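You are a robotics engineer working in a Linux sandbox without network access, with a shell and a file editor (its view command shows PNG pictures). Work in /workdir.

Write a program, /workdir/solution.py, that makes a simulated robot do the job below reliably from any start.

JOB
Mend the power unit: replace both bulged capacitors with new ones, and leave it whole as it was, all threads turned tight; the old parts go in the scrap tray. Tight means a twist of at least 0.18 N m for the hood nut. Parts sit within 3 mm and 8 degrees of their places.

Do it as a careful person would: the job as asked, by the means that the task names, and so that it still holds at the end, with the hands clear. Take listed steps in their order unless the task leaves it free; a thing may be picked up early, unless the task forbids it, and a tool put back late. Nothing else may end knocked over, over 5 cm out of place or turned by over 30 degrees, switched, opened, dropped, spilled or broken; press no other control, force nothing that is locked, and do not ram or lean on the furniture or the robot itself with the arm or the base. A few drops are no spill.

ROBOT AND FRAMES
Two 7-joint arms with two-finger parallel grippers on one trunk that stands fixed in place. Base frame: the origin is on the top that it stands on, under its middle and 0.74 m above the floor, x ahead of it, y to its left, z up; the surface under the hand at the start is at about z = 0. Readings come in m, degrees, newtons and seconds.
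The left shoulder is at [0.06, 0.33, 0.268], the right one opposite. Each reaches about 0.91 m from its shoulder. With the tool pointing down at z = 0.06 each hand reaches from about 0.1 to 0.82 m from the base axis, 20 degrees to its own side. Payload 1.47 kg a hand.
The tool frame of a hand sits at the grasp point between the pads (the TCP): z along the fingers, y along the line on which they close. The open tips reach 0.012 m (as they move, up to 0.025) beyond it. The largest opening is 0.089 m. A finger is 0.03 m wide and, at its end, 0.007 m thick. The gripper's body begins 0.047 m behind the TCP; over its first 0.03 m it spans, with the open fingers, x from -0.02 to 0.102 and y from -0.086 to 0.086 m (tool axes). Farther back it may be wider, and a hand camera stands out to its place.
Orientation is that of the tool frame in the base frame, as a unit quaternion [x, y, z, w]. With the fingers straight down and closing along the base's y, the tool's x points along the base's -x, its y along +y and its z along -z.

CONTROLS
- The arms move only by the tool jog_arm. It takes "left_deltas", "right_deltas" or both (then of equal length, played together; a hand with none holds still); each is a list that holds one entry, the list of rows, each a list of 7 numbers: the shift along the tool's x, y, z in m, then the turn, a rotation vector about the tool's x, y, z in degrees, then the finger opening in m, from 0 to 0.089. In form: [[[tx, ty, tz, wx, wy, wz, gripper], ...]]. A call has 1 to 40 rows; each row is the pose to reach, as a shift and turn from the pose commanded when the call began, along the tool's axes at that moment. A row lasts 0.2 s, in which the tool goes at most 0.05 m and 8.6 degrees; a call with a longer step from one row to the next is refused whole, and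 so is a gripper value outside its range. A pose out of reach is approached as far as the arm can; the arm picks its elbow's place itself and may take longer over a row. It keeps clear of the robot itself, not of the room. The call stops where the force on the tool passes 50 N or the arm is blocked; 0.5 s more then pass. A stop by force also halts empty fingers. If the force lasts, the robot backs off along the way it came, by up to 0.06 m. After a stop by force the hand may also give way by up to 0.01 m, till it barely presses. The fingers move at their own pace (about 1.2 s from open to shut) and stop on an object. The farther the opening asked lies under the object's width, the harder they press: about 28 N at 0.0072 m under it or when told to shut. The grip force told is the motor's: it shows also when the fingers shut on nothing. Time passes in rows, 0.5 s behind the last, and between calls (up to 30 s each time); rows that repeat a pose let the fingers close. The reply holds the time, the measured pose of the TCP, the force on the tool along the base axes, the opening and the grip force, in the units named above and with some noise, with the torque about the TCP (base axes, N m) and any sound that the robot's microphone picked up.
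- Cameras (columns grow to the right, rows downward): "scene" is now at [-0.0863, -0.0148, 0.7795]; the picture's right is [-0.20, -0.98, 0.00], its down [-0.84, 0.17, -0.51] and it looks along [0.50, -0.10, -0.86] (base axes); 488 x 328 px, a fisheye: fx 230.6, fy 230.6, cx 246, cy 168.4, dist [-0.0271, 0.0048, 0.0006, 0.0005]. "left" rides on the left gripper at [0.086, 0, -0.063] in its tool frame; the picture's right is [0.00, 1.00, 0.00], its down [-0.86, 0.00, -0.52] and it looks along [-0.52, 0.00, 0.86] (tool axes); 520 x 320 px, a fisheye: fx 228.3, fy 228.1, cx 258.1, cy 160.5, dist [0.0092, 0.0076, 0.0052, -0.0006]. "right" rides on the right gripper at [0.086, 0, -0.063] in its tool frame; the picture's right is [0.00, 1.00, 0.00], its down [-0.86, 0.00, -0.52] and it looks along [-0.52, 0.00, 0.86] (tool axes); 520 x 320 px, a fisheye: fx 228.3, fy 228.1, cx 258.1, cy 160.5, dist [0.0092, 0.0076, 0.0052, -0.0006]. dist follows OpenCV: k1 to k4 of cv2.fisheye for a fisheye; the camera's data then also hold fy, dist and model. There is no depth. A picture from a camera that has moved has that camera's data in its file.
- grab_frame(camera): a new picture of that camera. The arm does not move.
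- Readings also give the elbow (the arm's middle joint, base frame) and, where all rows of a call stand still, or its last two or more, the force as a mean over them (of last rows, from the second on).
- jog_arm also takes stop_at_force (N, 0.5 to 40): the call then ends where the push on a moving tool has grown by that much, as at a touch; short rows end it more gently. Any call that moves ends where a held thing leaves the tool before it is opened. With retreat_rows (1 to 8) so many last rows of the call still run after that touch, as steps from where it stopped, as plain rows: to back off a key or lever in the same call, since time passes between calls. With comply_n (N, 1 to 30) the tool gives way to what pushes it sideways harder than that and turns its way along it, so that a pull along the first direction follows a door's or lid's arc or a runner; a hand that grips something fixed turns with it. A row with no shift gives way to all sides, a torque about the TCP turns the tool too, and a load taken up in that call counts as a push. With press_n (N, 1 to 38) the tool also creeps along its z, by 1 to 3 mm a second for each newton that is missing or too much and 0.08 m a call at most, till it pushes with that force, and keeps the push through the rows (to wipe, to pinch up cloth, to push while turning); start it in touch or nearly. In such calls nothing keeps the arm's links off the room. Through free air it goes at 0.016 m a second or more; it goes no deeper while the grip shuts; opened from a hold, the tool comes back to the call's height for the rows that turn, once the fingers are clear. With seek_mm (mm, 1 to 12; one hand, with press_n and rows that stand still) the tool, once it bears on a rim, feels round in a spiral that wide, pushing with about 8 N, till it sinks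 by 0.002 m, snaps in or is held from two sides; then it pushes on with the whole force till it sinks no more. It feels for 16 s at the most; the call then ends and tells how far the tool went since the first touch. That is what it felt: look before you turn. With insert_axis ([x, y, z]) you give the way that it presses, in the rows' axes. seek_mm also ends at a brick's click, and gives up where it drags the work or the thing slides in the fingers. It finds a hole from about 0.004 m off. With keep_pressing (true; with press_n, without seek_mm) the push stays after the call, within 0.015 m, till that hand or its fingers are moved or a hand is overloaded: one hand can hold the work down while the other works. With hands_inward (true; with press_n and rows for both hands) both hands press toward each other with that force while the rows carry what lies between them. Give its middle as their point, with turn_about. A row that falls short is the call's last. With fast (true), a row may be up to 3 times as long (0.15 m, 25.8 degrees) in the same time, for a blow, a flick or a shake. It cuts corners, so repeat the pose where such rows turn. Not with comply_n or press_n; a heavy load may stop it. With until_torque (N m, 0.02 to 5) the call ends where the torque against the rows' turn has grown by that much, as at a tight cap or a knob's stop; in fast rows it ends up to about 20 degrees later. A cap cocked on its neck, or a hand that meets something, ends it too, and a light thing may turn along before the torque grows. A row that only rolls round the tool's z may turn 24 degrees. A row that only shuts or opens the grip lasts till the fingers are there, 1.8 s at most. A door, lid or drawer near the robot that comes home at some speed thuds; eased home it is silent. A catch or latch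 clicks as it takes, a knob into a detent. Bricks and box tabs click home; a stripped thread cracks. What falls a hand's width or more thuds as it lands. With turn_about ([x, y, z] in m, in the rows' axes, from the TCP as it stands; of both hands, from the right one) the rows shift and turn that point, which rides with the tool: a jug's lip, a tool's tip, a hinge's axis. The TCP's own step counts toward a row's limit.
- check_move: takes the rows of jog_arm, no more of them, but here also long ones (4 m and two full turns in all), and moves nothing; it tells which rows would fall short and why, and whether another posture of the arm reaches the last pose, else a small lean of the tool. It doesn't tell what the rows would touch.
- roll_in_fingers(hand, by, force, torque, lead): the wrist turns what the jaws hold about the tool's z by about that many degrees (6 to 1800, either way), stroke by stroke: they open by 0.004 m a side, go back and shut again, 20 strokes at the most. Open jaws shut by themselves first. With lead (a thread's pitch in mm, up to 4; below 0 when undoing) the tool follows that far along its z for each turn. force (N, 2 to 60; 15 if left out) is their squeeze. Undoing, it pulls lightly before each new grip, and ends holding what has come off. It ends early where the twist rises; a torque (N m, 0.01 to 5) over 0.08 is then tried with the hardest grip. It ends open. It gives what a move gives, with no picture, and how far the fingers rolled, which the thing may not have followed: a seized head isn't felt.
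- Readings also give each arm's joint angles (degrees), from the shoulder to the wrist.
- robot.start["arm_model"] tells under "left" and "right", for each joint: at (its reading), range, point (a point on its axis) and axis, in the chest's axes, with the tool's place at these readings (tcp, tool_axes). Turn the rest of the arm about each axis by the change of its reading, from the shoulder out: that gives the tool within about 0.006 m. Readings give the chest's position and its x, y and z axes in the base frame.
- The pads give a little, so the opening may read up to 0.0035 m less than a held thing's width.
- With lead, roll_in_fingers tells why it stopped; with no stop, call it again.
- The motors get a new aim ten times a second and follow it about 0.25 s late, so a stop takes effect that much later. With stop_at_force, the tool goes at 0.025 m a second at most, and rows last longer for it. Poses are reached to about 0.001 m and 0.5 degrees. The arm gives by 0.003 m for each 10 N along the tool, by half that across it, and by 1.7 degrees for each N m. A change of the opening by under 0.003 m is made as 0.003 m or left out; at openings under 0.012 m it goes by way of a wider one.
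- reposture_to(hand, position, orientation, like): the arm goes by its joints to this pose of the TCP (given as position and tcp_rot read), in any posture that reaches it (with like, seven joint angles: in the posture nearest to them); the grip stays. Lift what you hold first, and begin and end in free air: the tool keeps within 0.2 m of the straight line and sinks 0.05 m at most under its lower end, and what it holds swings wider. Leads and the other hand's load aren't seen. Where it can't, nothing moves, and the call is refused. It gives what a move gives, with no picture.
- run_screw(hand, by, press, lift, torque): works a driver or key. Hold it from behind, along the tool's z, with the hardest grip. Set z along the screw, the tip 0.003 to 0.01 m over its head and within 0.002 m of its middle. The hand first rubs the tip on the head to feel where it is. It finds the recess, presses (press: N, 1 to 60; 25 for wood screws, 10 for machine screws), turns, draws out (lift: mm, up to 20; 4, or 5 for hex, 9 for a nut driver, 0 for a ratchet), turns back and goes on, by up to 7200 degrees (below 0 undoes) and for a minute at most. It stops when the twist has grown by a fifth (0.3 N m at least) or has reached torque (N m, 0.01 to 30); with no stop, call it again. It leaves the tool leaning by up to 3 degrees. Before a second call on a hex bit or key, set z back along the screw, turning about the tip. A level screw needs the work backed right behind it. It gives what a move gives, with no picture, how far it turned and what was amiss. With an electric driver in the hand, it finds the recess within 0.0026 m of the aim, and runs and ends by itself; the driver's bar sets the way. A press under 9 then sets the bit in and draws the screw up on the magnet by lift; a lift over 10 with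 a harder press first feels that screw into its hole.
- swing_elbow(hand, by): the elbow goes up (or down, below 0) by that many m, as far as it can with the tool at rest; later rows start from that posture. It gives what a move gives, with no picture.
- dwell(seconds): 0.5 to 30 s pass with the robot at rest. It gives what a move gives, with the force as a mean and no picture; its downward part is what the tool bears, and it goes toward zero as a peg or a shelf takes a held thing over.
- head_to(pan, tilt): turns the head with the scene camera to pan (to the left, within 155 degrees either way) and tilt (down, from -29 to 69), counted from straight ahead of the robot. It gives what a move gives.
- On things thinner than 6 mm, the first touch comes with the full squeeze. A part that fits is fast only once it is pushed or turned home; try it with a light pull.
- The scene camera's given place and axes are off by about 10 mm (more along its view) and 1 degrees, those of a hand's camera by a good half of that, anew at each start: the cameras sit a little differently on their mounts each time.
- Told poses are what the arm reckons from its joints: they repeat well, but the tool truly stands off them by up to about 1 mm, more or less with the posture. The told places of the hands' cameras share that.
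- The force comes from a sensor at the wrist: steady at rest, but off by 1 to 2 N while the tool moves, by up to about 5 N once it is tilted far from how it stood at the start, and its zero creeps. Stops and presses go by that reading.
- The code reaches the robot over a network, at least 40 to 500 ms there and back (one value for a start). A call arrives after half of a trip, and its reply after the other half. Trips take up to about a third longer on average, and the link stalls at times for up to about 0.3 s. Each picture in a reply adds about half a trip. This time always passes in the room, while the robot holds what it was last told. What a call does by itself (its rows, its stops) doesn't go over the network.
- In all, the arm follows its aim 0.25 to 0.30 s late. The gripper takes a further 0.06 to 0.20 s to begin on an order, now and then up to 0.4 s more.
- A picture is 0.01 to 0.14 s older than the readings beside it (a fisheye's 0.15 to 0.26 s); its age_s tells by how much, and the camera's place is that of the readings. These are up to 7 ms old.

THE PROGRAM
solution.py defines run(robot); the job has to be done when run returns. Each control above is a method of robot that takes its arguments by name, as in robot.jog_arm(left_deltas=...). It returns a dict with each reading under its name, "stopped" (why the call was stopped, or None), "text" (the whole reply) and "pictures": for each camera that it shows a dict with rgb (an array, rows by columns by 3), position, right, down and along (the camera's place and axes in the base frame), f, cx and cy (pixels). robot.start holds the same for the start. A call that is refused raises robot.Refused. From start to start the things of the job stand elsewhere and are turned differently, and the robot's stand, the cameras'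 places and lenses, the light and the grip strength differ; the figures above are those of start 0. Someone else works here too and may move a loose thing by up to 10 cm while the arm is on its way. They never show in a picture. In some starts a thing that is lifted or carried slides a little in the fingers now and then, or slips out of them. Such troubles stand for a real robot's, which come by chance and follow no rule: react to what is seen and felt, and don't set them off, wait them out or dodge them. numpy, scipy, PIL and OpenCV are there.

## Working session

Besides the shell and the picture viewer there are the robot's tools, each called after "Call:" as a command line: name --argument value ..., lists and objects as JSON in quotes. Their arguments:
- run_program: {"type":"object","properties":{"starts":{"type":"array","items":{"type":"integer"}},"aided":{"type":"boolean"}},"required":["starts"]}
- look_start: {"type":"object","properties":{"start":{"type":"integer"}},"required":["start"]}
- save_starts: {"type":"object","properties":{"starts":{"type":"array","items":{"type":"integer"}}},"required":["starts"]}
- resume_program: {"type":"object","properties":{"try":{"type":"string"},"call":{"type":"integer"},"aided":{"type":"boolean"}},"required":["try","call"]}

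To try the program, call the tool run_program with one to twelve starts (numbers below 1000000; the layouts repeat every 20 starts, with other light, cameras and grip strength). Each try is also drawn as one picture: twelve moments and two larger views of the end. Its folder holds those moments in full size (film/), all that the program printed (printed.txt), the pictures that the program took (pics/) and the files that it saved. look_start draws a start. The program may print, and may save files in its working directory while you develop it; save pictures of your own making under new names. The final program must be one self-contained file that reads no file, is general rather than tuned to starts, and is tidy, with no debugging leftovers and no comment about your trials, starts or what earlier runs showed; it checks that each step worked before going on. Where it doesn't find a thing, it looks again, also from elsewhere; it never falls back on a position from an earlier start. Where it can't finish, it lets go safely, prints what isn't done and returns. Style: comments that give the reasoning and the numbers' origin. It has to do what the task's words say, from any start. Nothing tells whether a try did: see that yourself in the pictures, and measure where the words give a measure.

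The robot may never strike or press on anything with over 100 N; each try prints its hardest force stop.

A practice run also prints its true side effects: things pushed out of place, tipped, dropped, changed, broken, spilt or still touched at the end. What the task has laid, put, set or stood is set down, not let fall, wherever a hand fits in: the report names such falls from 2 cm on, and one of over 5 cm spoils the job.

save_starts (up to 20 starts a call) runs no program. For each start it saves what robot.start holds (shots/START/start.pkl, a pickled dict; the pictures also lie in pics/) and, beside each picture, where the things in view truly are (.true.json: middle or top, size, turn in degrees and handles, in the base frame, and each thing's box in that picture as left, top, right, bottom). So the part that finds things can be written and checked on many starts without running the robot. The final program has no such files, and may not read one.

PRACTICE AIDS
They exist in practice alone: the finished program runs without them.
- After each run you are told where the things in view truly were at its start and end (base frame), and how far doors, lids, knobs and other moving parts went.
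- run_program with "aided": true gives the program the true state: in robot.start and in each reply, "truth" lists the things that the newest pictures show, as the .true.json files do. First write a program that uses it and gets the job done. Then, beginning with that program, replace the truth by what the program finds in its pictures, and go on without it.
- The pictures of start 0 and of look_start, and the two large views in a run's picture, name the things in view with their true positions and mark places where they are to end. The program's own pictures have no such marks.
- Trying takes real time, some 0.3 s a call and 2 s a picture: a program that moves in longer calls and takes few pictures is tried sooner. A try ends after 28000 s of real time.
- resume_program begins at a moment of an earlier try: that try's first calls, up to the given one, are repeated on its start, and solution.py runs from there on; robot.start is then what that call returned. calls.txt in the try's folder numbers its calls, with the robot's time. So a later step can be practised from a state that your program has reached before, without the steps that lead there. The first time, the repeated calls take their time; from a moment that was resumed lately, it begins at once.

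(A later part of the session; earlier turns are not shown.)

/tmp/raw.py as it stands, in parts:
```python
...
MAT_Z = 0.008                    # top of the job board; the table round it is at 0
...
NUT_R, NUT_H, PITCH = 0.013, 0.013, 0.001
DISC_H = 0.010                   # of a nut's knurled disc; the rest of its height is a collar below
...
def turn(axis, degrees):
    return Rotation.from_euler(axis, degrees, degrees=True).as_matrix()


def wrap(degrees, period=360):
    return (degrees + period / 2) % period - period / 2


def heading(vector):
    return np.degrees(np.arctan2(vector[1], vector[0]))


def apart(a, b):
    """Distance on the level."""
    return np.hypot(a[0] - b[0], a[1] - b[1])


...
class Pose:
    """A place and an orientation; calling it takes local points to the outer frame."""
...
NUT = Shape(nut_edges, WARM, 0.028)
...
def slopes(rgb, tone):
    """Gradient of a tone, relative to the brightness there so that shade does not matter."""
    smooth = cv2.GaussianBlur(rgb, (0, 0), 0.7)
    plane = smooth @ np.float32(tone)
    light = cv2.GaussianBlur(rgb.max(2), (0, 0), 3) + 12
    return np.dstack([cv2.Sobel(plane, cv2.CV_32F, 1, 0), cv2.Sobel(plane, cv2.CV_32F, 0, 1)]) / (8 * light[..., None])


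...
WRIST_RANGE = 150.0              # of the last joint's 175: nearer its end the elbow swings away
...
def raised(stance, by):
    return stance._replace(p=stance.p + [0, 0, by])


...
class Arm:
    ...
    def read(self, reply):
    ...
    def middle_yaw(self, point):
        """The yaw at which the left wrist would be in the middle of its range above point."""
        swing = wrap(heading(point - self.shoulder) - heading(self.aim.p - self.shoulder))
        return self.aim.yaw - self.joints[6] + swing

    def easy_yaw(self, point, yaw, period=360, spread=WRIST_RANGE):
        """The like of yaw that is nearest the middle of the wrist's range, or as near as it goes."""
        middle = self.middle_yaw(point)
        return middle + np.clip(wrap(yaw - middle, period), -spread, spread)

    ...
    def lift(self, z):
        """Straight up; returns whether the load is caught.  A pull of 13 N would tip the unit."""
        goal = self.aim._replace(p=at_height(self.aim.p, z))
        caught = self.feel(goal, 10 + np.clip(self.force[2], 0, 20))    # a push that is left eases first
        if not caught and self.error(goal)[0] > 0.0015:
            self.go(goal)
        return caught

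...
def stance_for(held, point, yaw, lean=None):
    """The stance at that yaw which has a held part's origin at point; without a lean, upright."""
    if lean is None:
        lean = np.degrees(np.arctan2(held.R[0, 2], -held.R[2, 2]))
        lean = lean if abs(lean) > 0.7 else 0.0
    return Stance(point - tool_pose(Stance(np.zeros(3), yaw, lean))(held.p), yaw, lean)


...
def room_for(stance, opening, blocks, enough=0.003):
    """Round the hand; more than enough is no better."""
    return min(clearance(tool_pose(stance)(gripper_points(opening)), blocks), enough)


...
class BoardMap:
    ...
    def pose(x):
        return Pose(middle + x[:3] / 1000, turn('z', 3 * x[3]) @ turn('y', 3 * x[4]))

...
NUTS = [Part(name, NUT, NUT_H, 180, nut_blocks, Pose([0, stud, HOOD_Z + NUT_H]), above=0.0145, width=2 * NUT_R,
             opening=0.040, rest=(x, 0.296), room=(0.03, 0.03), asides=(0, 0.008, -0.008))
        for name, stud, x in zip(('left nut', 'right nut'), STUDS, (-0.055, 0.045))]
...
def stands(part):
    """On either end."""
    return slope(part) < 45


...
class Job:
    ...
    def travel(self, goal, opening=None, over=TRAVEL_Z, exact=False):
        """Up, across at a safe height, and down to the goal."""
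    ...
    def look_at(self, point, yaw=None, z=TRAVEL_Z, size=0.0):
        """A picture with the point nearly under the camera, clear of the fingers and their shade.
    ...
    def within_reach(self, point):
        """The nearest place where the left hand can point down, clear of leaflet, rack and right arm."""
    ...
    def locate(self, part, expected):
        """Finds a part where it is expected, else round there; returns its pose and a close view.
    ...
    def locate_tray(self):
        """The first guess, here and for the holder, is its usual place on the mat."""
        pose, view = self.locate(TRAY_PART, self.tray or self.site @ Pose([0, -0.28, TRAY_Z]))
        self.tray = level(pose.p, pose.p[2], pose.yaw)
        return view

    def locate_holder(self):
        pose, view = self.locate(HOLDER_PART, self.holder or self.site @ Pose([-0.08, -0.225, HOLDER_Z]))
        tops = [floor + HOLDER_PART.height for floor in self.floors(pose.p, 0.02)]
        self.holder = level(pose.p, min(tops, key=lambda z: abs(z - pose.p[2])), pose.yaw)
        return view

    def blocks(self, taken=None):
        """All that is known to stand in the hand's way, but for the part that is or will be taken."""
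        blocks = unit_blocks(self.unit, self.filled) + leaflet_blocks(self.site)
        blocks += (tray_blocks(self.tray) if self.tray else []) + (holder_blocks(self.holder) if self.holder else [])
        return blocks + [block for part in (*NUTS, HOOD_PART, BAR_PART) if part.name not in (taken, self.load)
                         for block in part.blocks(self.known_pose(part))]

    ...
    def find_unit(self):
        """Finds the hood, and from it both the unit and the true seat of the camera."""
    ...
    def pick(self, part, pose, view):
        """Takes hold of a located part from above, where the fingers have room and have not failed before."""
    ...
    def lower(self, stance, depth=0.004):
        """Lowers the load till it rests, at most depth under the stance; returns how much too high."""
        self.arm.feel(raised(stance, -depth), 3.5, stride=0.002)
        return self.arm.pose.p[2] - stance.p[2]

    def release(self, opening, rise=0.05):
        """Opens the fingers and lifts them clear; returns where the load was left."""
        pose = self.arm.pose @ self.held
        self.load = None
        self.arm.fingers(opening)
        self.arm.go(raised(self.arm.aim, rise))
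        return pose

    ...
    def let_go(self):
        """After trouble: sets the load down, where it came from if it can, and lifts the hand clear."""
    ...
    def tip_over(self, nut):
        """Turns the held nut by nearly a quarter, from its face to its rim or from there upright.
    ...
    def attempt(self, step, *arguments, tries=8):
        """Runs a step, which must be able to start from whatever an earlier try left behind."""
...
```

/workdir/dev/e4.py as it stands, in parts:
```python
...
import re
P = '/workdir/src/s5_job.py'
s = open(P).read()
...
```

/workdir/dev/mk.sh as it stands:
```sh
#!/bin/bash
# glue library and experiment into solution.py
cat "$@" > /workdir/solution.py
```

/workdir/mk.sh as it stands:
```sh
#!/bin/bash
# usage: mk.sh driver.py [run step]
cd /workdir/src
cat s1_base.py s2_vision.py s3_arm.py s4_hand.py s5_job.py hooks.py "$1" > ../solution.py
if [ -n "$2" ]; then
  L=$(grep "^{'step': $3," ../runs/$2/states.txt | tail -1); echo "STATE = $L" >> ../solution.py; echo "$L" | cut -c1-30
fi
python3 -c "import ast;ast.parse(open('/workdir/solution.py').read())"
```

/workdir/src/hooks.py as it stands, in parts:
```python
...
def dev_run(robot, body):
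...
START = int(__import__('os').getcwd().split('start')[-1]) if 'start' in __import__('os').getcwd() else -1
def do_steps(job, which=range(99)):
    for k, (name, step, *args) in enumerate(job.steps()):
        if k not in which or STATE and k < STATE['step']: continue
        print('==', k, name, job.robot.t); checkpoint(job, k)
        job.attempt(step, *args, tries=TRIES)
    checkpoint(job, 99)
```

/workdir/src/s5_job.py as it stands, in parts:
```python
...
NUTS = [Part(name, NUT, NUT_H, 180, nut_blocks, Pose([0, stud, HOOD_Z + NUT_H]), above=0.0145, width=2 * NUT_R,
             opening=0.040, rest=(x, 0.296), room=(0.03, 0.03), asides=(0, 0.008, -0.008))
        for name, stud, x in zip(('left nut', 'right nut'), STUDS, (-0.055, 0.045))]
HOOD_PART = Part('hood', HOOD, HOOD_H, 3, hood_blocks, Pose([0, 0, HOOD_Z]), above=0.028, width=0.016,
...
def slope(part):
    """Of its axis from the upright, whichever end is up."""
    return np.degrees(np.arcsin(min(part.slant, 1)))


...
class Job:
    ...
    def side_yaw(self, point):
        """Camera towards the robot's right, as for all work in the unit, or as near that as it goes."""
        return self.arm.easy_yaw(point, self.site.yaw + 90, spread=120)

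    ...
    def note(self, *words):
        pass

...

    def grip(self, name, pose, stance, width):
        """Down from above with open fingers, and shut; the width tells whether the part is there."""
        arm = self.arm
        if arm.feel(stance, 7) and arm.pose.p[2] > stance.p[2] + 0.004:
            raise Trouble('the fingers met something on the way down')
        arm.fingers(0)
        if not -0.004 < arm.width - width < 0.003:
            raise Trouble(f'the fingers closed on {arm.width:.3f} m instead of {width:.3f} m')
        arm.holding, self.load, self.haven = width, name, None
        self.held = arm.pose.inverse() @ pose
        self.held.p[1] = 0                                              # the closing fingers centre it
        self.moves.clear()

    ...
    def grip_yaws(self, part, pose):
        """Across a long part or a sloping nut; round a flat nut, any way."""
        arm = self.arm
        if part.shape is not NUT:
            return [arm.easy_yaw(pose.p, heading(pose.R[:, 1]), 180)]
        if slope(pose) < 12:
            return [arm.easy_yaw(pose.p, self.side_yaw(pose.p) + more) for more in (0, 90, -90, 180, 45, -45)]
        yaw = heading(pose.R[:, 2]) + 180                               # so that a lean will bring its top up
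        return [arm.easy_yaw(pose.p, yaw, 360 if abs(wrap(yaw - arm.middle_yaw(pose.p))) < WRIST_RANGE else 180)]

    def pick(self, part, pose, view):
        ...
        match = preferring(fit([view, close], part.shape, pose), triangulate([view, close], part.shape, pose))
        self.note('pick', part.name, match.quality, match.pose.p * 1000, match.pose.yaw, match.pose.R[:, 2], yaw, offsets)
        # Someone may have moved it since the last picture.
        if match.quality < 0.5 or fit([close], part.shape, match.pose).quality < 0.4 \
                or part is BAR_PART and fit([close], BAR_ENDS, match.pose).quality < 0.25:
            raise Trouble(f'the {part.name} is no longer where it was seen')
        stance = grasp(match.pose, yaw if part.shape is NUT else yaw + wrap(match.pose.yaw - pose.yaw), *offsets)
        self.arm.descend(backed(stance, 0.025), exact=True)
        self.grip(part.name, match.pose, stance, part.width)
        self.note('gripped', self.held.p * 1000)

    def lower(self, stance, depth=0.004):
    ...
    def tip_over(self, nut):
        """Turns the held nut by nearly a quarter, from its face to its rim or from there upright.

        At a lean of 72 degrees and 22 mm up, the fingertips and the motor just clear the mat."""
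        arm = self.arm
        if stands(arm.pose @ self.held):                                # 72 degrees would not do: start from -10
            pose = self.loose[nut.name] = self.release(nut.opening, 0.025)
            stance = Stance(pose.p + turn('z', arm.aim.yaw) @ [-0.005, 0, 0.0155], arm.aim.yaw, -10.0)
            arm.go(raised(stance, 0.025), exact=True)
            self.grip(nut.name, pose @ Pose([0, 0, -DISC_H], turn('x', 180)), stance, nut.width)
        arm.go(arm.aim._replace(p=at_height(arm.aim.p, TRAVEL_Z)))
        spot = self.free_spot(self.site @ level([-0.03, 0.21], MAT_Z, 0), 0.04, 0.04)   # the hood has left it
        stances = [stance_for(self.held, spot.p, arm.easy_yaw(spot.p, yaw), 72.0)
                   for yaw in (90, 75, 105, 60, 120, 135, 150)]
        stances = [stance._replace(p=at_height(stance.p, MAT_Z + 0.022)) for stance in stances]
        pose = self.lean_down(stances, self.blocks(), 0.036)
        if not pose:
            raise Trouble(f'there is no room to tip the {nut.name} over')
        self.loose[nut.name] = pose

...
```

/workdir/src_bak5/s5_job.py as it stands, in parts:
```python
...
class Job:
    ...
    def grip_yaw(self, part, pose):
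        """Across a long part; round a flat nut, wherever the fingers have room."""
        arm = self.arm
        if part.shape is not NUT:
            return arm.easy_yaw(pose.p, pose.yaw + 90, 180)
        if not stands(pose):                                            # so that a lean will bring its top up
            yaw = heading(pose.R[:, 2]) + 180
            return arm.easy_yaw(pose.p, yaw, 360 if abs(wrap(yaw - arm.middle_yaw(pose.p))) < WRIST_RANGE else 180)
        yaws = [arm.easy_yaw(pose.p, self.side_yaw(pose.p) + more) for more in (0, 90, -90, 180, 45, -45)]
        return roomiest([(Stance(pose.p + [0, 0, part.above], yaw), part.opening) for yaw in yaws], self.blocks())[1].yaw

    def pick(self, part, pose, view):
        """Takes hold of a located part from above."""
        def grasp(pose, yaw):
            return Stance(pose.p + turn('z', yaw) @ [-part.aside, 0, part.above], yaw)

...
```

```bash
cd /workdir; sed -n 830,1242p src/s5_job.py; cat src/s6_run.py
```

```text
                    views = [self.look_at(guess.pose.p, self.side_yaw(guess.pose.p) + more, 0.125) for more in (90, 0)]
                    match = self.cap_in(views, guess.pose.p, 0.02)
                    self.note('cap', match.quality, match.pose.p * 1000, match.pose.R[:, 2], match.pose.yaw, looks_bulged(views, match.pose))
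                    # A shadow along a wall looks like one too, but would lie partly in the wall.
                    if (match.quality > 0.44 and self.could_be_loose(views[1], match.pose)
                            and clearance(match.pose(CAP_BODY), self.blocks()) > -0.005
                            and self.is_bulged(views, match.pose) == bulged):
                        yield match._replace(quality=max(match.quality, (match.quality + guess.quality) / 2)), views[1]

    def find_loose(self, bulged):
        """A loose capacitor, old or new, and the blocks round it.

        Shadows match by up to 0.55, and so may a capacitor in shade: such a find is the last resort.
        So is a standing one that the fingers could not get at, for the other may be in their way."""
        finds = []
        for (cap, quality, _), view in self.loose_caps(bulged):
            if stands(cap) and any(apart(cap.p, place) < 0.006 for place, _ in self.moves):
                quality = min(quality, 0.59)
            if quality > 0.5:
                finds.append((quality, cap, view))
            if quality > 0.6:
                break
        if not finds:
            raise Trouble('no such capacitor is to be found')
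        _, cap, view = max(finds, key=lambda find: find[0])
        if upright(cap):                                                # its stripe does not show from above
            cap = turned_to(cap, self.side_yaw(cap.p) + 180)
        self.loose['capacitor'] = cap
        others = [match.pose for match in self.cap_guesses(view, cap.p) if match.quality > 0.7]
        return cap, self.blocks() + [cap_block(other) for other in others if apart(other.p, cap.p) > 0.02]

    def in_holder(self, cap, within=0.004):
        return upright(cap) and any(apart(cap.p, self.holder([0, y, 0])) < within for y in HOLES)

    def take_standing(self, cap):
        """Grips a standing capacitor from above, with the camera on its stripe if the wrist can."""
        arm, views = self.arm, []
        for _ in range(4):
            self.travel(Stance(cap.p + [0, 0, CAP_ABOVE + 0.04], arm.easy_yaw(cap.p, cap.yaw + 180)), 0.037)
            views.append(self.look())
            guess = search(views[-1], CAP, cap.p, 0.005, [cap.R @ R for R in STANDING_TURNS])[0].pose
            guess = turned_to(guess, stripe_heading(views, guess))
            if self.in_holder(guess, 0.006):                            # then it rests on its flat underside
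                match = fit(views, CAP, level(guess.p, self.holder.p[2] + CAP_H / 2, guess.yaw))
            else:
                match = fit(views, CAP, guess, rise=0.003, tilt=4)
            self.note('standing', match.quality, match.pose.p * 1000, match.pose.yaw, guess.yaw)
            if fit(views[-1:], CAP, match.pose).quality < 0.3:         # 0.4 in shade, 0.2 at most if it is gone
                raise Trouble('the capacitor is no longer where it was seen')
            turned, cap = wrap(match.pose.yaw - cap.yaw), match.pose
            if abs(turned) < 15:
                break
        stance = Stance(cap([0, 0, CAP_ABOVE]), arm.easy_yaw(cap.p, cap.yaw + 180))
        self.untried(cap, 'grip')
        arm.go(raised(stance, 0.03), exact=True)
        self.grip('capacitor', cap, stance, 2 * CAP_R)
        return cap

    def take_lying(self, cap, blocks, leaning):
        """Grips a lying capacitor across its body if the fingers have room; returns whether they had.

        leaning: the hand leans 20 degrees towards its top, so that at 70 it would stand upright."""
        if stands(cap):
            return not leaning and self.take_anyhow(cap, blocks)
        arm = self.arm
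        towards, pitch = heading(cap.R[:, 2]), np.degrees(np.arcsin(cap.R[2, 2]))
        yaw = arm.easy_yaw(cap.p, towards + 180, 360 if leaning else 180)
        lean, shifts = (pitch - 20, (0.006, 0.011, 0.003)) if leaning else (0.0, (0, 0.008, -0.008))
        room, stance, opening = roomiest(side_grasps(cap, yaw, lean, shifts), blocks)
        self.note('room', leaning, room, wrap(yaw - towards, 180), opening)
        above = Stance(at_height(cap.p, TRAVEL_Z), yaw)
        if abs(wrap(yaw - towards, 180)) > 1 or room < 0.002 or not arm.reaches(above, raised(stance, 0.05), stance) \
                or not self.untried(cap, 'leaning grip' if leaning else 'grip'):
            return False
        self.travel(above, opening)
        arm.go(raised(stance, 0.05))
        match = fit([self.look()], CAP, cap, tilt=1)
        self.note('pregrasp', match.quality, (match.pose.p - cap.p) * 1000)
        if match.quality < 0.15 or apart(match.pose.p, cap.p) > 0.003:  # it is in the hand's shade
            raise Trouble('the capacitor is no longer where it was seen')
        arm.go(raised(stance, 0.03), exact=True)
        self.grip('capacitor', cap, stance, 2 * CAP_R)
        arm.go(raised(stance, 0.05), above)
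        return True

    def take_anyhow(self, cap, blocks):
        """Lifts a capacitor in any pose if the fingers have room; returns whether they had."""
        room, stance, opening = roomiest(any_grasps(cap, heading(cap.R[:, 2])), blocks)
        self.note('fish', room, stance and (stance.p - cap.p) * 1000, stance and stance.yaw, opening)
        if room < 0.0005 or not self.untried(cap, 'grip'):
            return False
        stance = stance._replace(yaw=self.arm.easy_yaw(stance.p, stance.yaw, 180))
        self.travel(hovering(stance, cap), opening, exact=True)
        self.grip('capacitor', cap, stance, 2 * CAP_R)
        if self.arm.lift(0.155):
            self.untried(cap, 'grip')
            raise Trouble('the fallen capacitor is caught')
        return True

    def drag_clear(self, cap, blocks):
        """Slides a hemmed-in capacitor to where the fingers fit, their tips riding on its back."""
        arm = self.arm
        yaw = arm.easy_yaw(cap.p, heading(cap.R[:, 2]), 180)
        rides = [(Stance(cap.p + turn('z', yaw) @ [along, aside, 0.011 + REACH_OF_TIPS], yaw), 0.012)
                 for aside in (0, 0.003, -0.003) for along in (0, 0.008, -0.008, 0.016, -0.016)]
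        room, stance, _ = roomiest(rides, blocks)
        if room < 0:                                                    # then crosswise, by friction alone
            crosswise = rides[0][0]._replace(yaw=arm.easy_yaw(cap.p, yaw + 90, 180))
            stance = roomiest(rides + [(crosswise, 0.012)], blocks)[1]
        outline = cap_block(cap)
        body = outline.top(chop(rectangle(outline.half_x, outline.half_y, cap.p[2] - outline.top.p[2]), 0.004)[:, 0])
        hand = tool_pose(stance)(gripper_points(0.012))

        def squeeze(points, shift):
            way = min(clearance(points + shift * share, blocks) for share in (0.2, 0.4, 0.6, 0.8, 1))
            return max(min(clearance(points, blocks), 0.002) - way, 0)

        def merit(shift):
            room = roomiest(side_grasps(Pose(cap.p + shift, cap.R), yaw, 0, [0]), blocks)[0]
            spare = min(clearance(body + shift, blocks), 0.018)
            return room + spare / 5 - 3 * (squeeze(body, shift) + squeeze(hand, shift)) - np.linalg.norm(shift) / 100

        shifts = [outline.top.R @ turn('z', angle) @ [length, 0, 0]
                  for length in (0.015, 0.03, 0.045, 0.06) for angle in range(0, 360, 30)]
        for inside in (self.over_unit, self.in_tray):                   # it cannot be dragged over their rims
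            shifts = [shift for shift in shifts if not inside(cap.p) or inside(cap.p + shift, -0.01)]
        shifts.sort(key=merit, reverse=True)
        shift = next((shift for shift in shifts if self.untried(cap, ('drag', heading(shift) // 60))), shifts[0])
        self.note('drag', shift * 1000, (stance.p - cap.p) * 1000)
        self.travel(hovering(stance, cap), 0.012, exact=True)
        if arm.feel(raised(stance, -0.004), 3, stride=0.002):
            arm.play(arm.line(arm.aim, arm.aim._replace(p=arm.aim.p + shift), 0.012, 0.003), press_n=5)
            arm.aim = arm.aim._replace(p=arm.pose.p)
        arm.go(raised(arm.aim, 0.04))
        self.loose['capacitor'] = Pose(cap.p + shift, cap.R)

    def cap_in_unit(self):
        """The pose of a capacitor that has fallen on the circuit board, or None.

        It may lean in any way among the other parts, so it is looked at from four sides."""
        self.sight_unit()
        views, near = [], self.loose['capacitor'].p
        for _ in range(2):
            point = self.unit(np.clip(self.unit.local(near), [-0.03, -0.08, TRAVEL_Z], [0.03, 0.08, TRAVEL_Z]))
            for yaw in self.arm.middle_yaw(point) + np.array([-135, -45, 45, 135]):
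                self.travel(Stance(point, yaw), 0.089)
                views.append(self.look())
            cap, hidden = stray_cap(views, self.unit, unit_blocks(self.unit, self.filled))
            self.note('stray', hidden, self.unit.local(cap.p) * 1000, cap.R[:, 2])
            if hidden < 100:
                return None
            if apart(cap.p, near) < 0.045:
                break
            near = cap.p
        self.loose['capacitor'] = cap
        return cap

    def fish_out(self):
        """Lifts a fallen capacitor out of the unit; returns whether there was one."""
        for _ in range(5):
            cap = 'capacitor' in self.loose and self.over_unit(self.loose['capacitor'].p, 0.05) and self.cap_in_unit()
            if not cap or self.take_anyhow(cap, self.blocks()):
                return bool(cap)
            self.drag_clear(cap, self.blocks())
        raise Trouble('the fallen capacitor cannot be gripped')

    # ------------------------------------------------------------------------ old capacitors

    def socket(self, y):
        """A seated capacitor's pose in the unit's frame; every stripe faces the same end."""
        return level([0, y], BOARD_Z + CAP_H / 2, -90)

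    def tell_bulged(self):
        self.sight_unit()
        views = [self.look_at(self.unit([0, y, BOARD_Z + CAP_H]), self.unit.yaw + 180, 0.15) for y in (0.044, -0.044)]
        stains = {y: stained(views, self.unit @ self.socket(y)) for y in SOCKETS}
        self.note('stains', stains)
        ranked = sorted(SOCKETS, key=stains.get, reverse=True)
        if stains[ranked[1]] < 2 * stains[ranked[2]] + 0.05:
            raise Trouble('it is not clear which capacitors are bulged')
        self.bulged = sorted(ranked[:2])
        self.scrapped = self.tray_share(self.locate_tray())

    def tray_floor(self, x=0.0, y=0.0):
        return self.tray @ Pose([x, y, TRAY_FLOOR_Z - TRAY_Z])

    def tray_share(self, view):
        share = covered(view, self.tray_floor(), 0.04, 0.056)
        self.note('tray share', share)
        return share

    def tray_gained(self):
        """Whether one more capacitor lies in the tray; it hides 0.08 of the floor, or 0.04 on end."""
        share = self.tray_share(self.locate_tray())
        if share < self.scrapped + 0.02:
            return False
        self.scrapped = share
        self.loose.pop('capacitor', None)
        return True

    def pull(self, y):
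        """Draws a bulged capacitor straight out of its socket, which takes about 9 N."""
        arm = self.arm
        self.travel(Stance(self.unit([0, y, 0.108]), self.unit.yaw + 90), 0.035)
        view = self.look()
        self.check_unit(view)
        cap = self.unit @ self.socket(y)
        self.note('old', fit([view], CAP, cap).quality, stained([view], cap))
        if stained([view], cap) < STAINED:
            if 'capacitor' in self.loose:                               # it came out before it slipped
                self.filled.discard(y)
            raise Moved('the bulged capacitor is not where it was')
        stance = Stance(cap.p + [0, 0, CAP_ABOVE], cap.yaw + 180)
        arm.descend(raised(stance, 0.03), exact=True)
        self.grip('capacitor', cap, stance, 2 * CAP_R)
        if arm.feel(raised(stance, 0.02), 25, stride=0.003):
            raise Trouble('the capacitor does not come out')
        self.filled.discard(y)

    def retrieve(self):
        """Picks up an old capacitor that has fallen beside the unit."""
        for _ in range(4):
            cap, blocks = self.find_loose(bulged=True)
            if upright(cap):
                return self.take_standing(cap)
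            if self.take_lying(cap, blocks, leaning=False):
                return cap
            self.drag_clear(cap, blocks)
        raise Trouble('the fallen capacitor cannot be gripped')

    def scrap(self):
        """Sets the held capacitor down on the barer half of the tray's floor."""
        arm = self.arm
        self.travel(Stance(at_height(self.tray.p, 0.155), self.side_yaw(self.tray.p)), over=0.155)
        view = self.locate_tray()
        spot = min((self.tray_floor(y=y) for y in (0.029, -0.029)), key=lambda spot: covered(view, spot, 0.035, 0.02))
        yaw = arm.easy_yaw(spot.p, spot.yaw, 180)
        # Upright it would balance on its pins.  From 12 degrees on it surely tips, and is given room to.
        lean = 18.0 * (self.held.R[2, 2] < -0.94)
        cap = tool_pose(Stance(spot.p, yaw, lean)) @ self.held
        point = spot.p + [0, 0, resting_height(cap)] + turn('z', yaw) @ [-0.012 * bool(lean), 0, 0]
        stance = stance_for(self.held, point, yaw, lean)
        self.travel(raised(stance, 0.02))
        self.lower(stance, 0.008)
        self.note('scrap', arm.pose.p[2] - stance.p[2])
        self.loose['capacitor'] = self.release(0.036)

    def remove_cap(self, index):
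        y = self.bulged[index]
        if y in self.filled:
            self.pull(y)
        elif self.tray_gained():
            return
        elif not self.fish_out():
            self.retrieve()
        self.scrap()
        if not self.tray_gained():
            raise Trouble('the old capacitor is not in the tray')

    # ------------------------------------------------------------------------ new capacitors

    def stand_in_holder(self, blocks):
        """Stands the held capacitor in a free hole of the holder; returns its pose there."""
        arm = self.arm
        view = self.locate_holder()
        holes = [self.holder @ Pose([0, y, 0]) for y in HOLES]
        self.note('holes', [fit([view], HOLE, hole).quality for hole in holes])
        holes = sorted((hole.p + [0, 0, CAP_H / 2] for hole in holes if fit([view], HOLE, hole).quality > 0.6),
                       key=lambda hole: -apart(hole, self.unit.p))
        leaning = stance_for(self.held, np.zeros(3), 0).lean > 30
        yaws = LEANING_YAWS if leaning else [self.unit.yaw - 90 - yaw_in_hand(self.held)]
        stances = [stance_for(self.held, hole, arm.easy_yaw(hole, yaw)) for hole in holes for yaw in yaws]
        # The hole allows 2 mm either way, but the capacitor may have slid or tipped in the fingers.
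        cap = self.lean_down(stances, blocks, 0.036, (0, 0.003, -0.003, 0.006, -0.006), home=0.0045)
        if not cap:
            self.lay_aside()
            raise Trouble('the capacitor cannot be stood in the holder')
        self.loose['capacitor'] = Pose(min(holes, key=lambda hole: apart(hole, cap.p)), turn('z', cap.yaw))
        return self.loose['capacitor']

    def lay_aside(self):
        """Lays the held capacitor down where it can be taken with a leaning hand."""
        arm = self.arm
        spot = self.free_spot(self.site @ level([-0.135, -0.08], MAT_Z, 0), 0.035, 0.04)
        lean = 40.0 * (self.held.R[2, 2] > 0.8)                         # on its flat top it tips only beyond 32 degrees
        cap = tool_pose(Stance(np.zeros(3), 0.0, lean)) @ self.held
        yaw = arm.easy_yaw(spot.p, self.site.yaw - 90 - heading(cap.R[:, 2]))
        stance = stance_for(self.held, spot.p + [0, 0, resting_height(cap)], yaw, lean)
        self.travel(raised(stance, 0.014))
        self.lower(stance, MAT_Z + 0.004)
        self.note('aside', arm.pose.p[2] - stance.p[2])
        self.loose['capacitor'] = self.release(0.036)

    def standing_spare(self):
        """Finds a spare and, if it lies, stands it in the holder."""
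        for _ in range(6):
            cap, blocks = self.find_loose(bulged=False)
            if upright(cap):
                return cap, blocks
            if self.take_lying(cap, blocks, leaning=True):
                return self.stand_in_holder(blocks), blocks
            if self.take_lying(cap, blocks, leaning=False):
                self.lay_aside()
            else:
                self.drag_clear(cap, blocks)
        raise Trouble('no spare capacitor could be stood up')

    def take_spare(self):
        """Ends with a new capacitor held from above, its stripe towards the camera."""
        cap, blocks = self.standing_spare()
        self.tend_elbow()
        for _ in range(3):
            cap = self.take_standing(cap)
            if self.in_holder(cap) and abs(wrap(yaw_in_hand(self.held) - 180)) < 10:
                self.haven = cap.p, self.arm.aim.yaw
                return
            cap = self.stand_in_holder(blocks)
        raise Trouble('the spare capacitor cannot be gripped square')

    def plug_in(self, seat):
        """Pushes the held capacitor into its socket till it is heard to snap home.

        The pins slide from 10 N on, and find their holes from about a millimetre off; after a miss
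        the aim is moved round by that much.  Feeling round would tip the capacitor in the fingers."""
        arm = self.arm
        for shift in ((0, 0), (0, -0.001), (0.001, 0), (-0.001, 0), (0, 0.001)):
            stance = self.aim_load(HELD_CAP, seat, PIN_H)
            stance = stance._replace(p=stance.p + [*shift, 0])
            arm.go(raised(stance, PIN_H + 0.003), exact=True)
            arm.heard = ''
            self.lower(stance)
            self.note('touch', (arm.pose.p - stance.p) * 1000, arm.force)
            for force in (18, 26, 26):                                  # pins that bind go on at a harder push
                arm.press(force, 2.0, comply_n=1)
                self.note('pushed', (arm.pose.p - stance.p) * 1000, arm.force)
                arm.press(2, 1.6, comply_n=1)                           # left strained, the arm would spring sideways
                self.note('eased', (arm.pose.p - stance.p) * 1000, arm.force)
                if 'snap' in arm.heard:
                    return
                if apart(arm.pose.p, stance.p) > 0.0025:                # the pins skid over the socket
                    break
            if arm.lift(stance.p[2] + PIN_H + 0.006):
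                break
        raise Trouble('the capacitor does not go in')

    def install_cap(self, index):
        y = self.bulged[index]
        if y in self.filled:                                            # an earlier try got that far
            return
        seat = self.socket(y)
        self.sight_unit()
        if self.fish_out():
            self.lay_aside()
        self.take_spare()
        view = self.look()
        if stained([view], view.tool @ self.held) > STAINED:
            self.scrap()
            del self.loose['capacitor']
            raise Trouble('that was an old capacitor')
        self.recheck(HELD_CAP, view)
        self.travel(raised(self.seat_stance(HELD_CAP, seat), 0.06), over=0.155)
        self.arm.descend(raised(self.seat_stance(HELD_CAP, seat), PIN_H + 0.006))
        self.plug_in(seat)
        self.filled.add(y)
        self.loose.pop('capacitor', None)
        self.release(0.035, 0.04)
        self.note('new', (match := fit([self.look()], CAP, self.unit @ seat, rise=0.004, tilt=3)).quality, (self.unit.local(match.pose.p) - seat.p) * 1000, match.pose.yaw - self.unit.yaw, match.pose.R[:2, 2] * 57.3)

    # ------------------------------------------------------------------------ all of it

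    def park_right_arm(self):
        """Out to its own side, turning with the shoulder so that the wrist stays as it is."""
        arm = Arm(self.robot, 'right')
        (x, y, _), yaw = arm.aim.p, arm.aim.yaw
        arm.go(Stance(np.array([x, y, 0.36]), yaw), Stance(np.array([0.3, y, 0.36]), yaw),
               Stance(np.array([0.2, -0.6, 0.36]), yaw - 90))

    def withdraw(self):
        """High over the front of the unit."""
        self.travel(Stance(self.site([-0.02, -0.05, 0.22]), self.site.yaw + 90))

    def tend_elbow(self):
        """Straight moves let the upper arm's roll wander, till the hand swerves under a push."""
        if self.site and abs(self.arm.joints[2]) > 30:
            self.withdraw()
            self.arm.straighten()

    def attempt(self, step, *arguments, tries=8):
        """Runs a step, which must be able to start from whatever an earlier try left behind."""
        moved = False
        for left in reversed(range(tries)):
            try:
                self.tend_elbow()
                if moved:
                    self.sight_unit()
                return step(*arguments)
            except (Trouble, self.robot.Refused) as trouble:
                print(f'{step.__name__.replace("_", " ")}: {trouble}')
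                moved = isinstance(trouble, Moved)
                self.let_go()
                if not left:
                    raise

    def steps(self):
        """(what, how, with what), in the leaflet's order."""
        return [('clear the right arm away', self.park_right_arm), ('find the unit', self.find_unit),
                *[(f'take the {part.name} off', self.take_off, part) for part in (*NUTS, HOOD_PART, BAR_PART)],
                ('tell the bulged capacitors', self.tell_bulged),
                *[(f'scrap bulged capacitor {k + 1}', self.remove_cap, k) for k in range(2)],
                *[(f'fit new capacitor {k + 1}', self.install_cap, k) for k in range(2)],
                *[(f'put the {part.name} back', self.put_back, part) for part in (BAR_PART, HOOD_PART, *NUTS)],
                *[(f'tighten the {nut.name}', self.tighten, nut) for nut in NUTS],
                ('withdraw the hand', self.withdraw)]


def run(robot):
    job = Job(robot)
    steps = job.steps()
    for done, (_, step, *arguments) in enumerate(steps):
        try:
            job.attempt(step, *arguments)
        except Exception as error:                                      # whatever it was, the hand must end clear
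            job.let_go()
            print(f'Stopped: {error}.  Not done: ' + ', '.join(what for what, *_ in steps[done:]) + '.')
            return
    print('Done: both capacitors are replaced, the old ones are in the tray and the nuts are tight.')
```

```bash
cd /workdir; cp -r src src_bak13; cat dev/ed.py; python3 - <<'P'
import re
p='/workdir/src/s5_job.py'; s=open(p).read()
def sub(a,b):
    global s
    assert s.count(a)==1,(s.count(a),a)
    s=s.replace(a,b)
sub('''    def grip(self, name, pose, stance, width):
        """Down from above with open fingers, and shut; the width tells whether the part is there."""
''','''    def grip(self, name, pose, stance, width, least=None):
        """Down from above with open fingers, and shut; the width tells whether the part is there.

        least: its width should the fingers turn it to its thin side."""
''')
sub('''        if not -0.004 < arm.width - width < 0.003:
''','''        if not (least or width) - 0.004 < arm.width < width + 0.003:
''')
sub('''        arm.holding, self.load, self.haven = width, name, None
''','''        arm.holding, self.load, self.haven = least or width, name, None
''')
sub('''        """Across a long part or a sloping nut; round a flat nut, any way."""
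''','''        """Across a long part; round a nut any way, but first across its disc if that slopes."""
''')
sub('''        if slope(pose) < 12:
            return [arm.easy_yaw(pose.p, self.side_yaw(pose.p) + more) for more in (0, 90, -90, 180, 45, -45)]
        yaw = heading(pose.R[:, 2]) + 180                               # so that a lean will bring its top up
        return [arm.easy_yaw(pose.p, yaw, 360 if abs(wrap(yaw - arm.middle_yaw(pose.p))) < WRIST_RANGE else 180)]
''','''        yaws = [arm.easy_yaw(pose.p, self.side_yaw(pose.p) + more) for more in (0, 90, -90, 180, 45, -45)]
        if slope(pose) < 12:
            return yaws
        yaw = heading(pose.R[:, 2]) + 180                               # so that a lean will bring its top up
        period = 360 if abs(wrap(yaw - arm.middle_yaw(pose.p))) < WRIST_RANGE else 180
        return [arm.easy_yaw(pose.p, yaw, period), *yaws]
''')
sub('''        self.grip(part.name, match.pose, stance, part.width)
        self.note('gripped', self.held.p * 1000)
''','''        askew = part.shape is NUT and abs(pose.R[:, 2] @ turn('z', yaw)[:, 1]) > 0.25
        self.grip(part.name, match.pose, stance, part.width, DISC_H if askew else None)
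        self.note('gripped', self.held.p * 1000, askew)
''')
sub('''        At a lean of 72 degrees and 22 mm up, the fingertips and the motor just clear the mat."""
        arm = self.arm
''','''        At a lean of 72 degrees and 22 mm up, the fingertips and the motor just clear the mat.
        One that had to be gripped askew is only set down, where there is room to grip it anew."""
        arm = self.arm
        lean = 72.0 if arm.holding == nut.width else 0.0
''')
sub('''arm.easy_yaw(spot.p, yaw), 72.0)
''','''arm.easy_yaw(spot.p, yaw), lean)
''')
sub('''asides=(0, 0.008, -0.008))
''','''asides=(0, 0.008, -0.008, 0.012, -0.012))
''')
open(p,'w').write(s)
P
cat src/d_flip.py; cat dev/lg.sh; awk 'length>120' src/s5_job.py | grep -v note
```

```text
def sub(f, old, new, count=1):
    p='/workdir/src/'+f; s=open(p).read()
    assert s.count(old)>=1, ('missing', old[:60])
    assert count!=1 or s.count(old)==1, ('ambiguous', old[:60])
    open(p,'w').write(s.replace(old,new))
def cut(f, a, b, new):
    p='/workdir/src/'+f; s=open(p).read()
    assert s.count(a)==1, ('start', s.count(a), a[:60])
    i=s.index(a); j=s.index(b,i+1) if b else len(s)
    open(p,'w').write(s[:i]+new+s[j:])
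def body(job):
    do_steps(job, [0, 1, 2])
    nut = NUTS[0]
    print('== 50 flip')
    job.pick(nut, *job.locate(nut, job.loose[nut.name])); job.tip_over(nut)
    if START % 2:
        pose, view = job.locate(nut, job.loose[nut.name])
        yaws = job.grip_yaws
        job.grip_yaws = lambda part, pose: [job.arm.easy_yaw(pose.p, heading(pose.R[:, 2]))]
        job.pick(nut, pose, view); job.tip_over(nut)
        del job.grip_yaws
    job.look_at(job.loose[nut.name].p)
    print('* truth', [t for t in job.robot.truth if 'nut' in t['name']])
    do_steps(job, [13])
    print('* truth', [t for t in job.robot.truth if 'nut' in t['name']])
def run(robot): dev_run(robot, body)
#!/bin/bash
# compact log view: lg.sh run [from [to]]
sed -e 's/left joints allow a turn about the tool.s z of: \[[^]]*\]//; s/right joints allow.*//' -e 's/  */ /g' -e 's/, / /g' -e "s/{'stop_at_force': \([0-9.]*\)}/sf\1/" -e 's/STOP stopped in row \([0-9]*\) (left hand): the force on the tool changed by as much as was asked.\{0,8\}/TOUCH r\1/' -e 's/ lean=-\?0\.[0-2]//' /workdir/runs/$1/log.txt | grep -v '^ *\[[0-9]*\] t=[0-9.]* pic' | grep -v '^ *File\|~~\|^  *[a-z]\|^$\|^During' | awk -v a="${2:-0}" -v b="${3:-99999}" '{ if (match($0,/^ *\[[0-9]+\]/)) { n=substr($0,RSTART,RLENGTH); gsub(/[^0-9]/,"",n); n+=0 } if (n>=a+0 && n<=b+0) print }' | { if [ -z "$Q" ]; then sed 's/ q=\[[^]]*\]//'; else cat; fi; } | cut -c1-${W:-260}
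                  'free', slid.quality, (free := view.tool.inverse() @ slid.pose).p * 1000, free.R[:2, 2] * 57.3, 'SLID' * (match is slid))
```

```bash
cd /workdir; cat > src/d_rim.py <<'P'
def nut_truth(job):
    return [(np.round(job.unit.local(t.get('middle', t.get('top'))) * 1000), {k: v for k, v in t.items() if k in ('turn', 'size', 'tilt')}) for t in job.robot.truth or [] if 'nut' in t['name']]
def trials(job, nut, n):
    arm, rng = job.arm, np.random.default_rng(START)
    for trial in range(n):
        if job.robot.t > 1100: break
        pose, view = job.locate(nut, job.loose[nut.name])
        if stands(pose):
            job.pick(nut, pose, view); job.tip_over(nut)
            pose, view = job.locate(nut, job.loose[nut.name])
        off = rng.choice([0, 0, 90, 90, 60, 40, -50])
        job.grip_yaws = lambda part, pose: [arm.easy_yaw(pose.p, heading(pose.R[:, 2]) + off, 180)]
        try: job.pick(nut, pose, view)
        finally: del job.grip_yaws
        arm.lift(0.135); w = arm.width
        upright_test = trial % 3 == 2
        for _ in range(500):
            side = rng.choice([0, 0, 1, 1, 2, 3])
            d = rng.uniform(0.031, 0.05) if upright_test else rng.uniform(0.015, 0.04)
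            local, out = [((rng.uniform(-0.06, 0.06), 0.122 + d), 90), ((-0.069 - d, rng.uniform(-0.1, 0.1)), 180),
                          ((rng.uniform(-0.06, 0.06), -0.122 - d), -90), ((0.069 + d, rng.uniform(-0.1, 0.1)), 0)][side]
            p = job.unit([*local, MAT_Z + NUT_H])
            yaw = arm.easy_yaw(p, job.unit.yaw + out + rng.choice([0, 180]) + rng.uniform(-40, 40))
            st = stance_for(job.held, p, yaw, 0.0)
            if room_for(st, w + 0.006, job.blocks()) > 0.002 and apart(job.within_reach(p), p) < 0.001: break
        print('== PLACE', trial, job.robot.t, 'side', side, 'd', round(d * 1000), 'off', off, 'w', w, 'yaw', round(yaw), 'upright' * upright_test)
        job.travel(raised(st, 0.014)); job.lower(st, 0.008)
        job.loose[nut.name] = job.release(w + 0.006, 0.1)
        job.look_at(p); print('* truth', nut_truth(job))
        if upright_test:
            job.attempt(job.take_upright, nut, tries=4); job.let_go()
        job.attempt(job.take_off, nut, tries=4)
        print('== GOT', job.robot.t)
def body(job):
    nut = NUTS[0]
    if job.robot.start['time_s'] > 1:
        job.find_unit()
        job.loose[nut.name] = Pose([0.38, 0.19, 0.12])
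        job.attempt(job.take_off, nut)
        print('== GOT', job.robot.t)
    else:
        do_steps(job, [0, 1, 2])
    job.locate_tray(); job.locate_holder(); job.tray = job.tray
    trials(job, nut, 6)
def run(robot): dev_run(robot, body)
P
./mk.sh d_rim.py
```

```text
(no output)
```

Call:
resume_program --try "041_start241" --call 33 --aided true

```text
start 241: the program ran to its end; ended at 103 s after 0 calls; force stops 0; side effects: none; picture: runs/042_start241/film.png
truly, at the start (base frame, m): vented hood middle [0.399, 0.05, 0.062], turned -90.0 degrees; capacitor middle [0.269, -0.13, 0.02], turned -45.0 degrees; capacitor middle [0.319, -0.21, 0.041], turned -90.0 degrees; hood nut middle [0.399, 0.148, 0.083], turned -90.0 degrees; hood nut middle [0.399, -0.048, 0.083], turned -90.0 degrees; scrap top [0.397, -0.24, 0.012], turned -95.0 degrees; scrap tray middle [0.397, -0.24, 0.02], turned -95.0 degrees; power unit middle [0.399, 0.05, 0.05], turned -90.0 degrees; power unit leaflet middle [0.635, 0.05, 0.141], turned -90.0 degrees; power job board middle [0.474, 0.05, 0.012], turned -90.0 degrees
truly, at the end (base frame, m): vented hood middle [0.399, 0.05, 0.062], turned -90.0 degrees; capacitor middle [0.269, -0.13, 0.02], turned -45.0 degrees; capacitor middle [0.319, -0.21, 0.041], turned -90.0 degrees; hood nut middle [0.373, 0.205, 0.021], turned -125.0 degrees; hood nut middle [0.399, -0.048, 0.083], turned -90.0 degrees; scrap top [0.397, -0.24, 0.012], turned -95.0 degrees; power unit middle [0.399, 0.05, 0.05], turned -90.0 degrees; power job board middle [0.474, 0.05, 0.012], turned -90.0 degrees; power unit leaflet middle [0.635, 0.05, 0.141], turned -90.0 degrees; pocket torch middle [0.085, -0.635,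 0.048], turned -86.0 degrees; valve carton middle [0.015, -0.635, 0.038], turned -86.0 degrees; screen cloth middle [0.293, -0.736, 0.02], its own corners [[0.177, -0.691, 0.001], [0.224, -0.81, 0.001], [0.358, -0.753, 0.001], [0.304, -0.635, 0.001]], 20% lying open; caddy leaflet middle [0.529, -0.6, 0.133], turned -90.0 degrees
END KeyError 'left' 0 ["KeyError: 'left'"]
```

Call:
resume_program --try "041_start241" --call 34 --aided true

```text
start 241: the program ran to its end; ended at 384 s after 137 calls; force stops 0; side effects: none; picture: runs/043_start241/film.png
truly, at the start (base frame, m): vented hood middle [0.399, 0.05, 0.062], turned -90.0 degrees; capacitor middle [0.269, -0.13, 0.02], turned -45.0 degrees; capacitor middle [0.319, -0.21, 0.041], turned -90.0 degrees; hood nut middle [0.399, 0.148, 0.083], turned -90.0 degrees; hood nut middle [0.399, -0.048, 0.083], turned -90.0 degrees; scrap top [0.397, -0.24, 0.012], turned -95.0 degrees; scrap tray middle [0.397, -0.24, 0.02], turned -95.0 degrees; power unit middle [0.399, 0.05, 0.05], turned -90.0 degrees; power unit leaflet middle [0.635, 0.05, 0.141], turned -90.0 degrees; power job board middle [0.474, 0.05, 0.012], turned -90.0 degrees
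truly, at the end (base frame, m): vented hood middle [0.399, 0.05, 0.062], turned -90.0 degrees; capacitor middle [0.269, -0.13, 0.02], turned -45.0 degrees; capacitor middle [0.319, -0.21, 0.041], turned -90.0 degrees; hood nut middle [0.333, 0.274, 0.021], turned 52.0 degrees; hood nut middle [0.399, -0.048, 0.083], turned -90.0 degrees; scrap top [0.397, -0.24, 0.012], turned -95.0 degrees; power unit middle [0.399, 0.05, 0.05], turned -90.0 degrees; power job board middle [0.474, 0.05, 0.012], turned -90.0 degrees; pocket torch middle [0.085, -0.635, 0.048], turned -86.0 degrees; power unit leaflet middle [0.635, 0.05, 0.141], turned -90.0 degrees; valve carton middle [0.015, -0.635, 0.038], turned -86.0 degrees; screen cloth middle [0.293, -0.736, 0.02], its own corners [[0.177, -0.691, 0.001], [0.224, -0.81, 0.001], [0.358, -0.753, 0.001], [0.304, -0.635, 0.001]], 20% lying open; caddy leaflet middle [0.529, -0.6, 0.133], turned -90.0 degrees
END Dropped the part slipped out of the fingers 384.0 []
```

```bash
cd /workdir; W=200 dev/lg.sh 043_start241 | grep -v '^ *\[' | cut -c1-200; echo; W=200 dev/lg.sh 043_start241 | tail -25
```

```text
* /workdir/runs/043_start241
* hood 0.98 [412.6 46.94 75.52] 0.21
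* told [ 88.59 0.09 -62.23] [ 0.8 -0.91 0. ]
* calibrated 0.18 [398.87 50.01 77. ] 0.007606 [-10.83 -0.35 -1.96]
* locate left nut 0.37 [377.58 202.14 21. ] 4.76 [0. 0. 1.]
* locate left nut 0.46 [350.59 145.54 90. ] -126.35 [ 0.98 -0.18 0.1 ]
* locate left nut 0.27 [341.54 125.64 21. ] -137.74 [ 0.99 -0.11 0.04]
* locate left nut 0.46 [350.83 148.74 90. ] 178.49 [ 0.02 -1. 0.01]
* two views
* locate left nut 0.51 [418.42 -4.86 15.43] -76.05 [-0. 1. -0.05]
* two views
* locate left nut 0.87 [377.55 202.05 20.91] 141.43 [ 0.8 -0.57 -0.17]
* two views
* locate left nut 0.82 [378.87 201.17 21. ] -125.29 [ 0.82 -0.58 -0. ]
* pick left nut 0.84 [378.52 201.31 21. ] -125.29 [ 0.82 -0.58 -0. ] 270.01 (0 0)
* gripped [-0.05 0. 14.7 ] True
* laid left nut 0.0001998
== GOT 236.7
* locate tray 0.99 [ 397.07 -239.51 32. ] -4.57 [0. 0. 1.]
* locate holder 0.84 [ 319.24 -174.55 24. ] 0.001561 [0. 0. 1.]
* locate left nut 0.50 [337.08 341.63 21. ] -125.12 [-0.82 0.58 0. ]
* two views
* locate left nut 0.83 [348.25 343.1 21. ] -78.38 [ 1. -0. -0.01]
* pick left nut 0.75 [347.89 343.46 21. ] 98.60 [ 1. -0. -0.01] 89.79 (0 0)
* gripped [-0.36 0. 14.9 ] True
== PLACE 0 279.8 side 0 d 24 off 90 w 0.0127 yaw 268 
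* truth [(array([nan nan nan]) {'size': [0.026 0.026 0.013] 'tilt': 90}) (array([nan nan nan]) {'size': [0.026 0.026 0.013] 'tilt': 0})]
* two views
* locate left nut 0.86 [435.5 195.85 22.71] 117.59 [ 1. -0.04 -0.03]
* two views
* locate left nut 0.88 [435.25 195.84 21. ] -92.08 [ 1. -0.04 0. ]
* pick left nut 0.90 [435.19 195.79 21. ] -92.08 [ 1. -0.04 0. ] 270.01 (0 0)
* gripped [-0.11 0. 14.2 ] True
* laid left nut 0.0002003
== GOT 361.8
* locate left nut 0.89 [336.8 345.63 21. ] -91.84 [-1. 0.03 0. ]
* pick left nut 0.90 [336.68 345.55 21. ] 88.16 [-1. 0.03 0. ] 178.16 (0 0)
* gripped [-0.11 0. 14.6 ] False
== PLACE 1 382.1 side 1 d 31 off 0 w 0.0259 yaw -20 
Traceback (most recent call last):
<run_path>.Dropped: the part slipped out of the fingers
END Dropped the part slipped out of the fingers 384.0

 [120] t=345.8 l24 {'stop_at_force': np.float64(10.0)} p=[434.9 196. 151.6] yaw=-90.1 F=[-0.3 -0.1 -0.9] Tz=-0.02 w=0.0127 
 [121] t=351.3 l24 p=[343.4 345.9 161.1] yaw=-270.0 F=[-0.1 0.1 -1.1] Tz=-0.02 w=0.0127 
 [122] t=356.6 l23 sf8 p=[343.5 345.7 49.3] yaw=-269.8 F=[0.1 0.1 -0.8] Tz=-0.02 w=0.0127 
 [123] t=359.0 l13 sf3.5 p=[343.5 345.3 35.4] yaw=-269.8 F=[0.3 0.1 0.1] Tz=-0.02 w=0.0127 TOUCH r9
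* laid left nut 0.0002003
 [124] t=360.5 l1 p=[343.5 345.3 35.3] yaw=-269.8 F=[0.3 0.1 -0.4] Tz=-0.02 w=0.0397 
 [125] t=361.8 l3 p=[343.6 346.1 85.3] yaw=-269.8 F=[0.1 -0.1 -0.6] Tz=-0.03 w=0.0397 
== GOT 361.8
 [126] t=363.7 l6 p=[343.1 393. 134.8] yaw=-269.8 F=[0.1 -0.1 -0.4] Tz=-0.02 w=0.0397 
* locate left nut 0.89 [336.8 345.63 21. ] -91.84 [-1. 0.03 0. ]
 [128] t=367.1 l12 p=[336.2 345.8 135.2] yaw=-181.8 F=[0.1 0.2 -0.4] Tz=-0.02 w=0.0397 
 [129] t=370.2 l12 sf8 p=[336.5 345.5 75.3] yaw=-181.8 F=[0.3 -0.4 -0.5] Tz=-0.02 w=0.0397 
* pick left nut 0.90 [336.68 345.55 21. ] 88.16 [-1. 0.03 0. ] 178.16 (0 0)
 [131] t=372.1 l4 sf8 p=[336.3 345.2 59.8] yaw=-181.8 F=[0.0 0.0 -0.9] Tz=-0.02 w=0.0397 
 [132] t=373.2 l2 p=[336.3 345.2 60. ] yaw=-181.8 F=[0.1 -0.1 -0.8] Tz=-0.02 w=0.0397 
 [133] t=374.3 l2 p=[336.3 345.2 60. ] yaw=-181.8 F=[0.0 -0.1 -0.7] Tz=-0.02 w=0.0397 
 [134] t=376.0 l5 sf7 p=[337. 345.7 35.9] yaw=-181.8 F=[0.2 0.0 -0.2] Tz=-0.02 w=0.0397 
 [135] t=377.4 l1 p=[336.8 345.7 35.6] yaw=-181.8 F=[-0.1 0.1 -0.2] Tz=-0.02 w=0.0259 
* gripped [-0.11 0. 14.6 ] False
 [136] t=382.1 l20 {'stop_at_force': np.float64(10.0)} p=[336.7 346. 135.4] yaw=-181.8 F=[-0.2 -0.2 -0.8] Tz=-0.02 w=0.0259 
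== PLACE 1 382.1 side 1 d 31 off 0 w 0.0259 yaw -20 
 [137] t=384.0 l25 p=[326.3 247.6 134.9] yaw=-233.5 F=[-0.1 0.2 -0.8] Tz=-0.03 w=0.0 STOP stopped in row 7 (left hand): the held thing left the tool; the commanded pose is now the heard: thud
Traceback (most recent call last):
<run_path>.Dropped: the part slipped out of the fingers
END Dropped the part slipped out of the fingers 384.0
```

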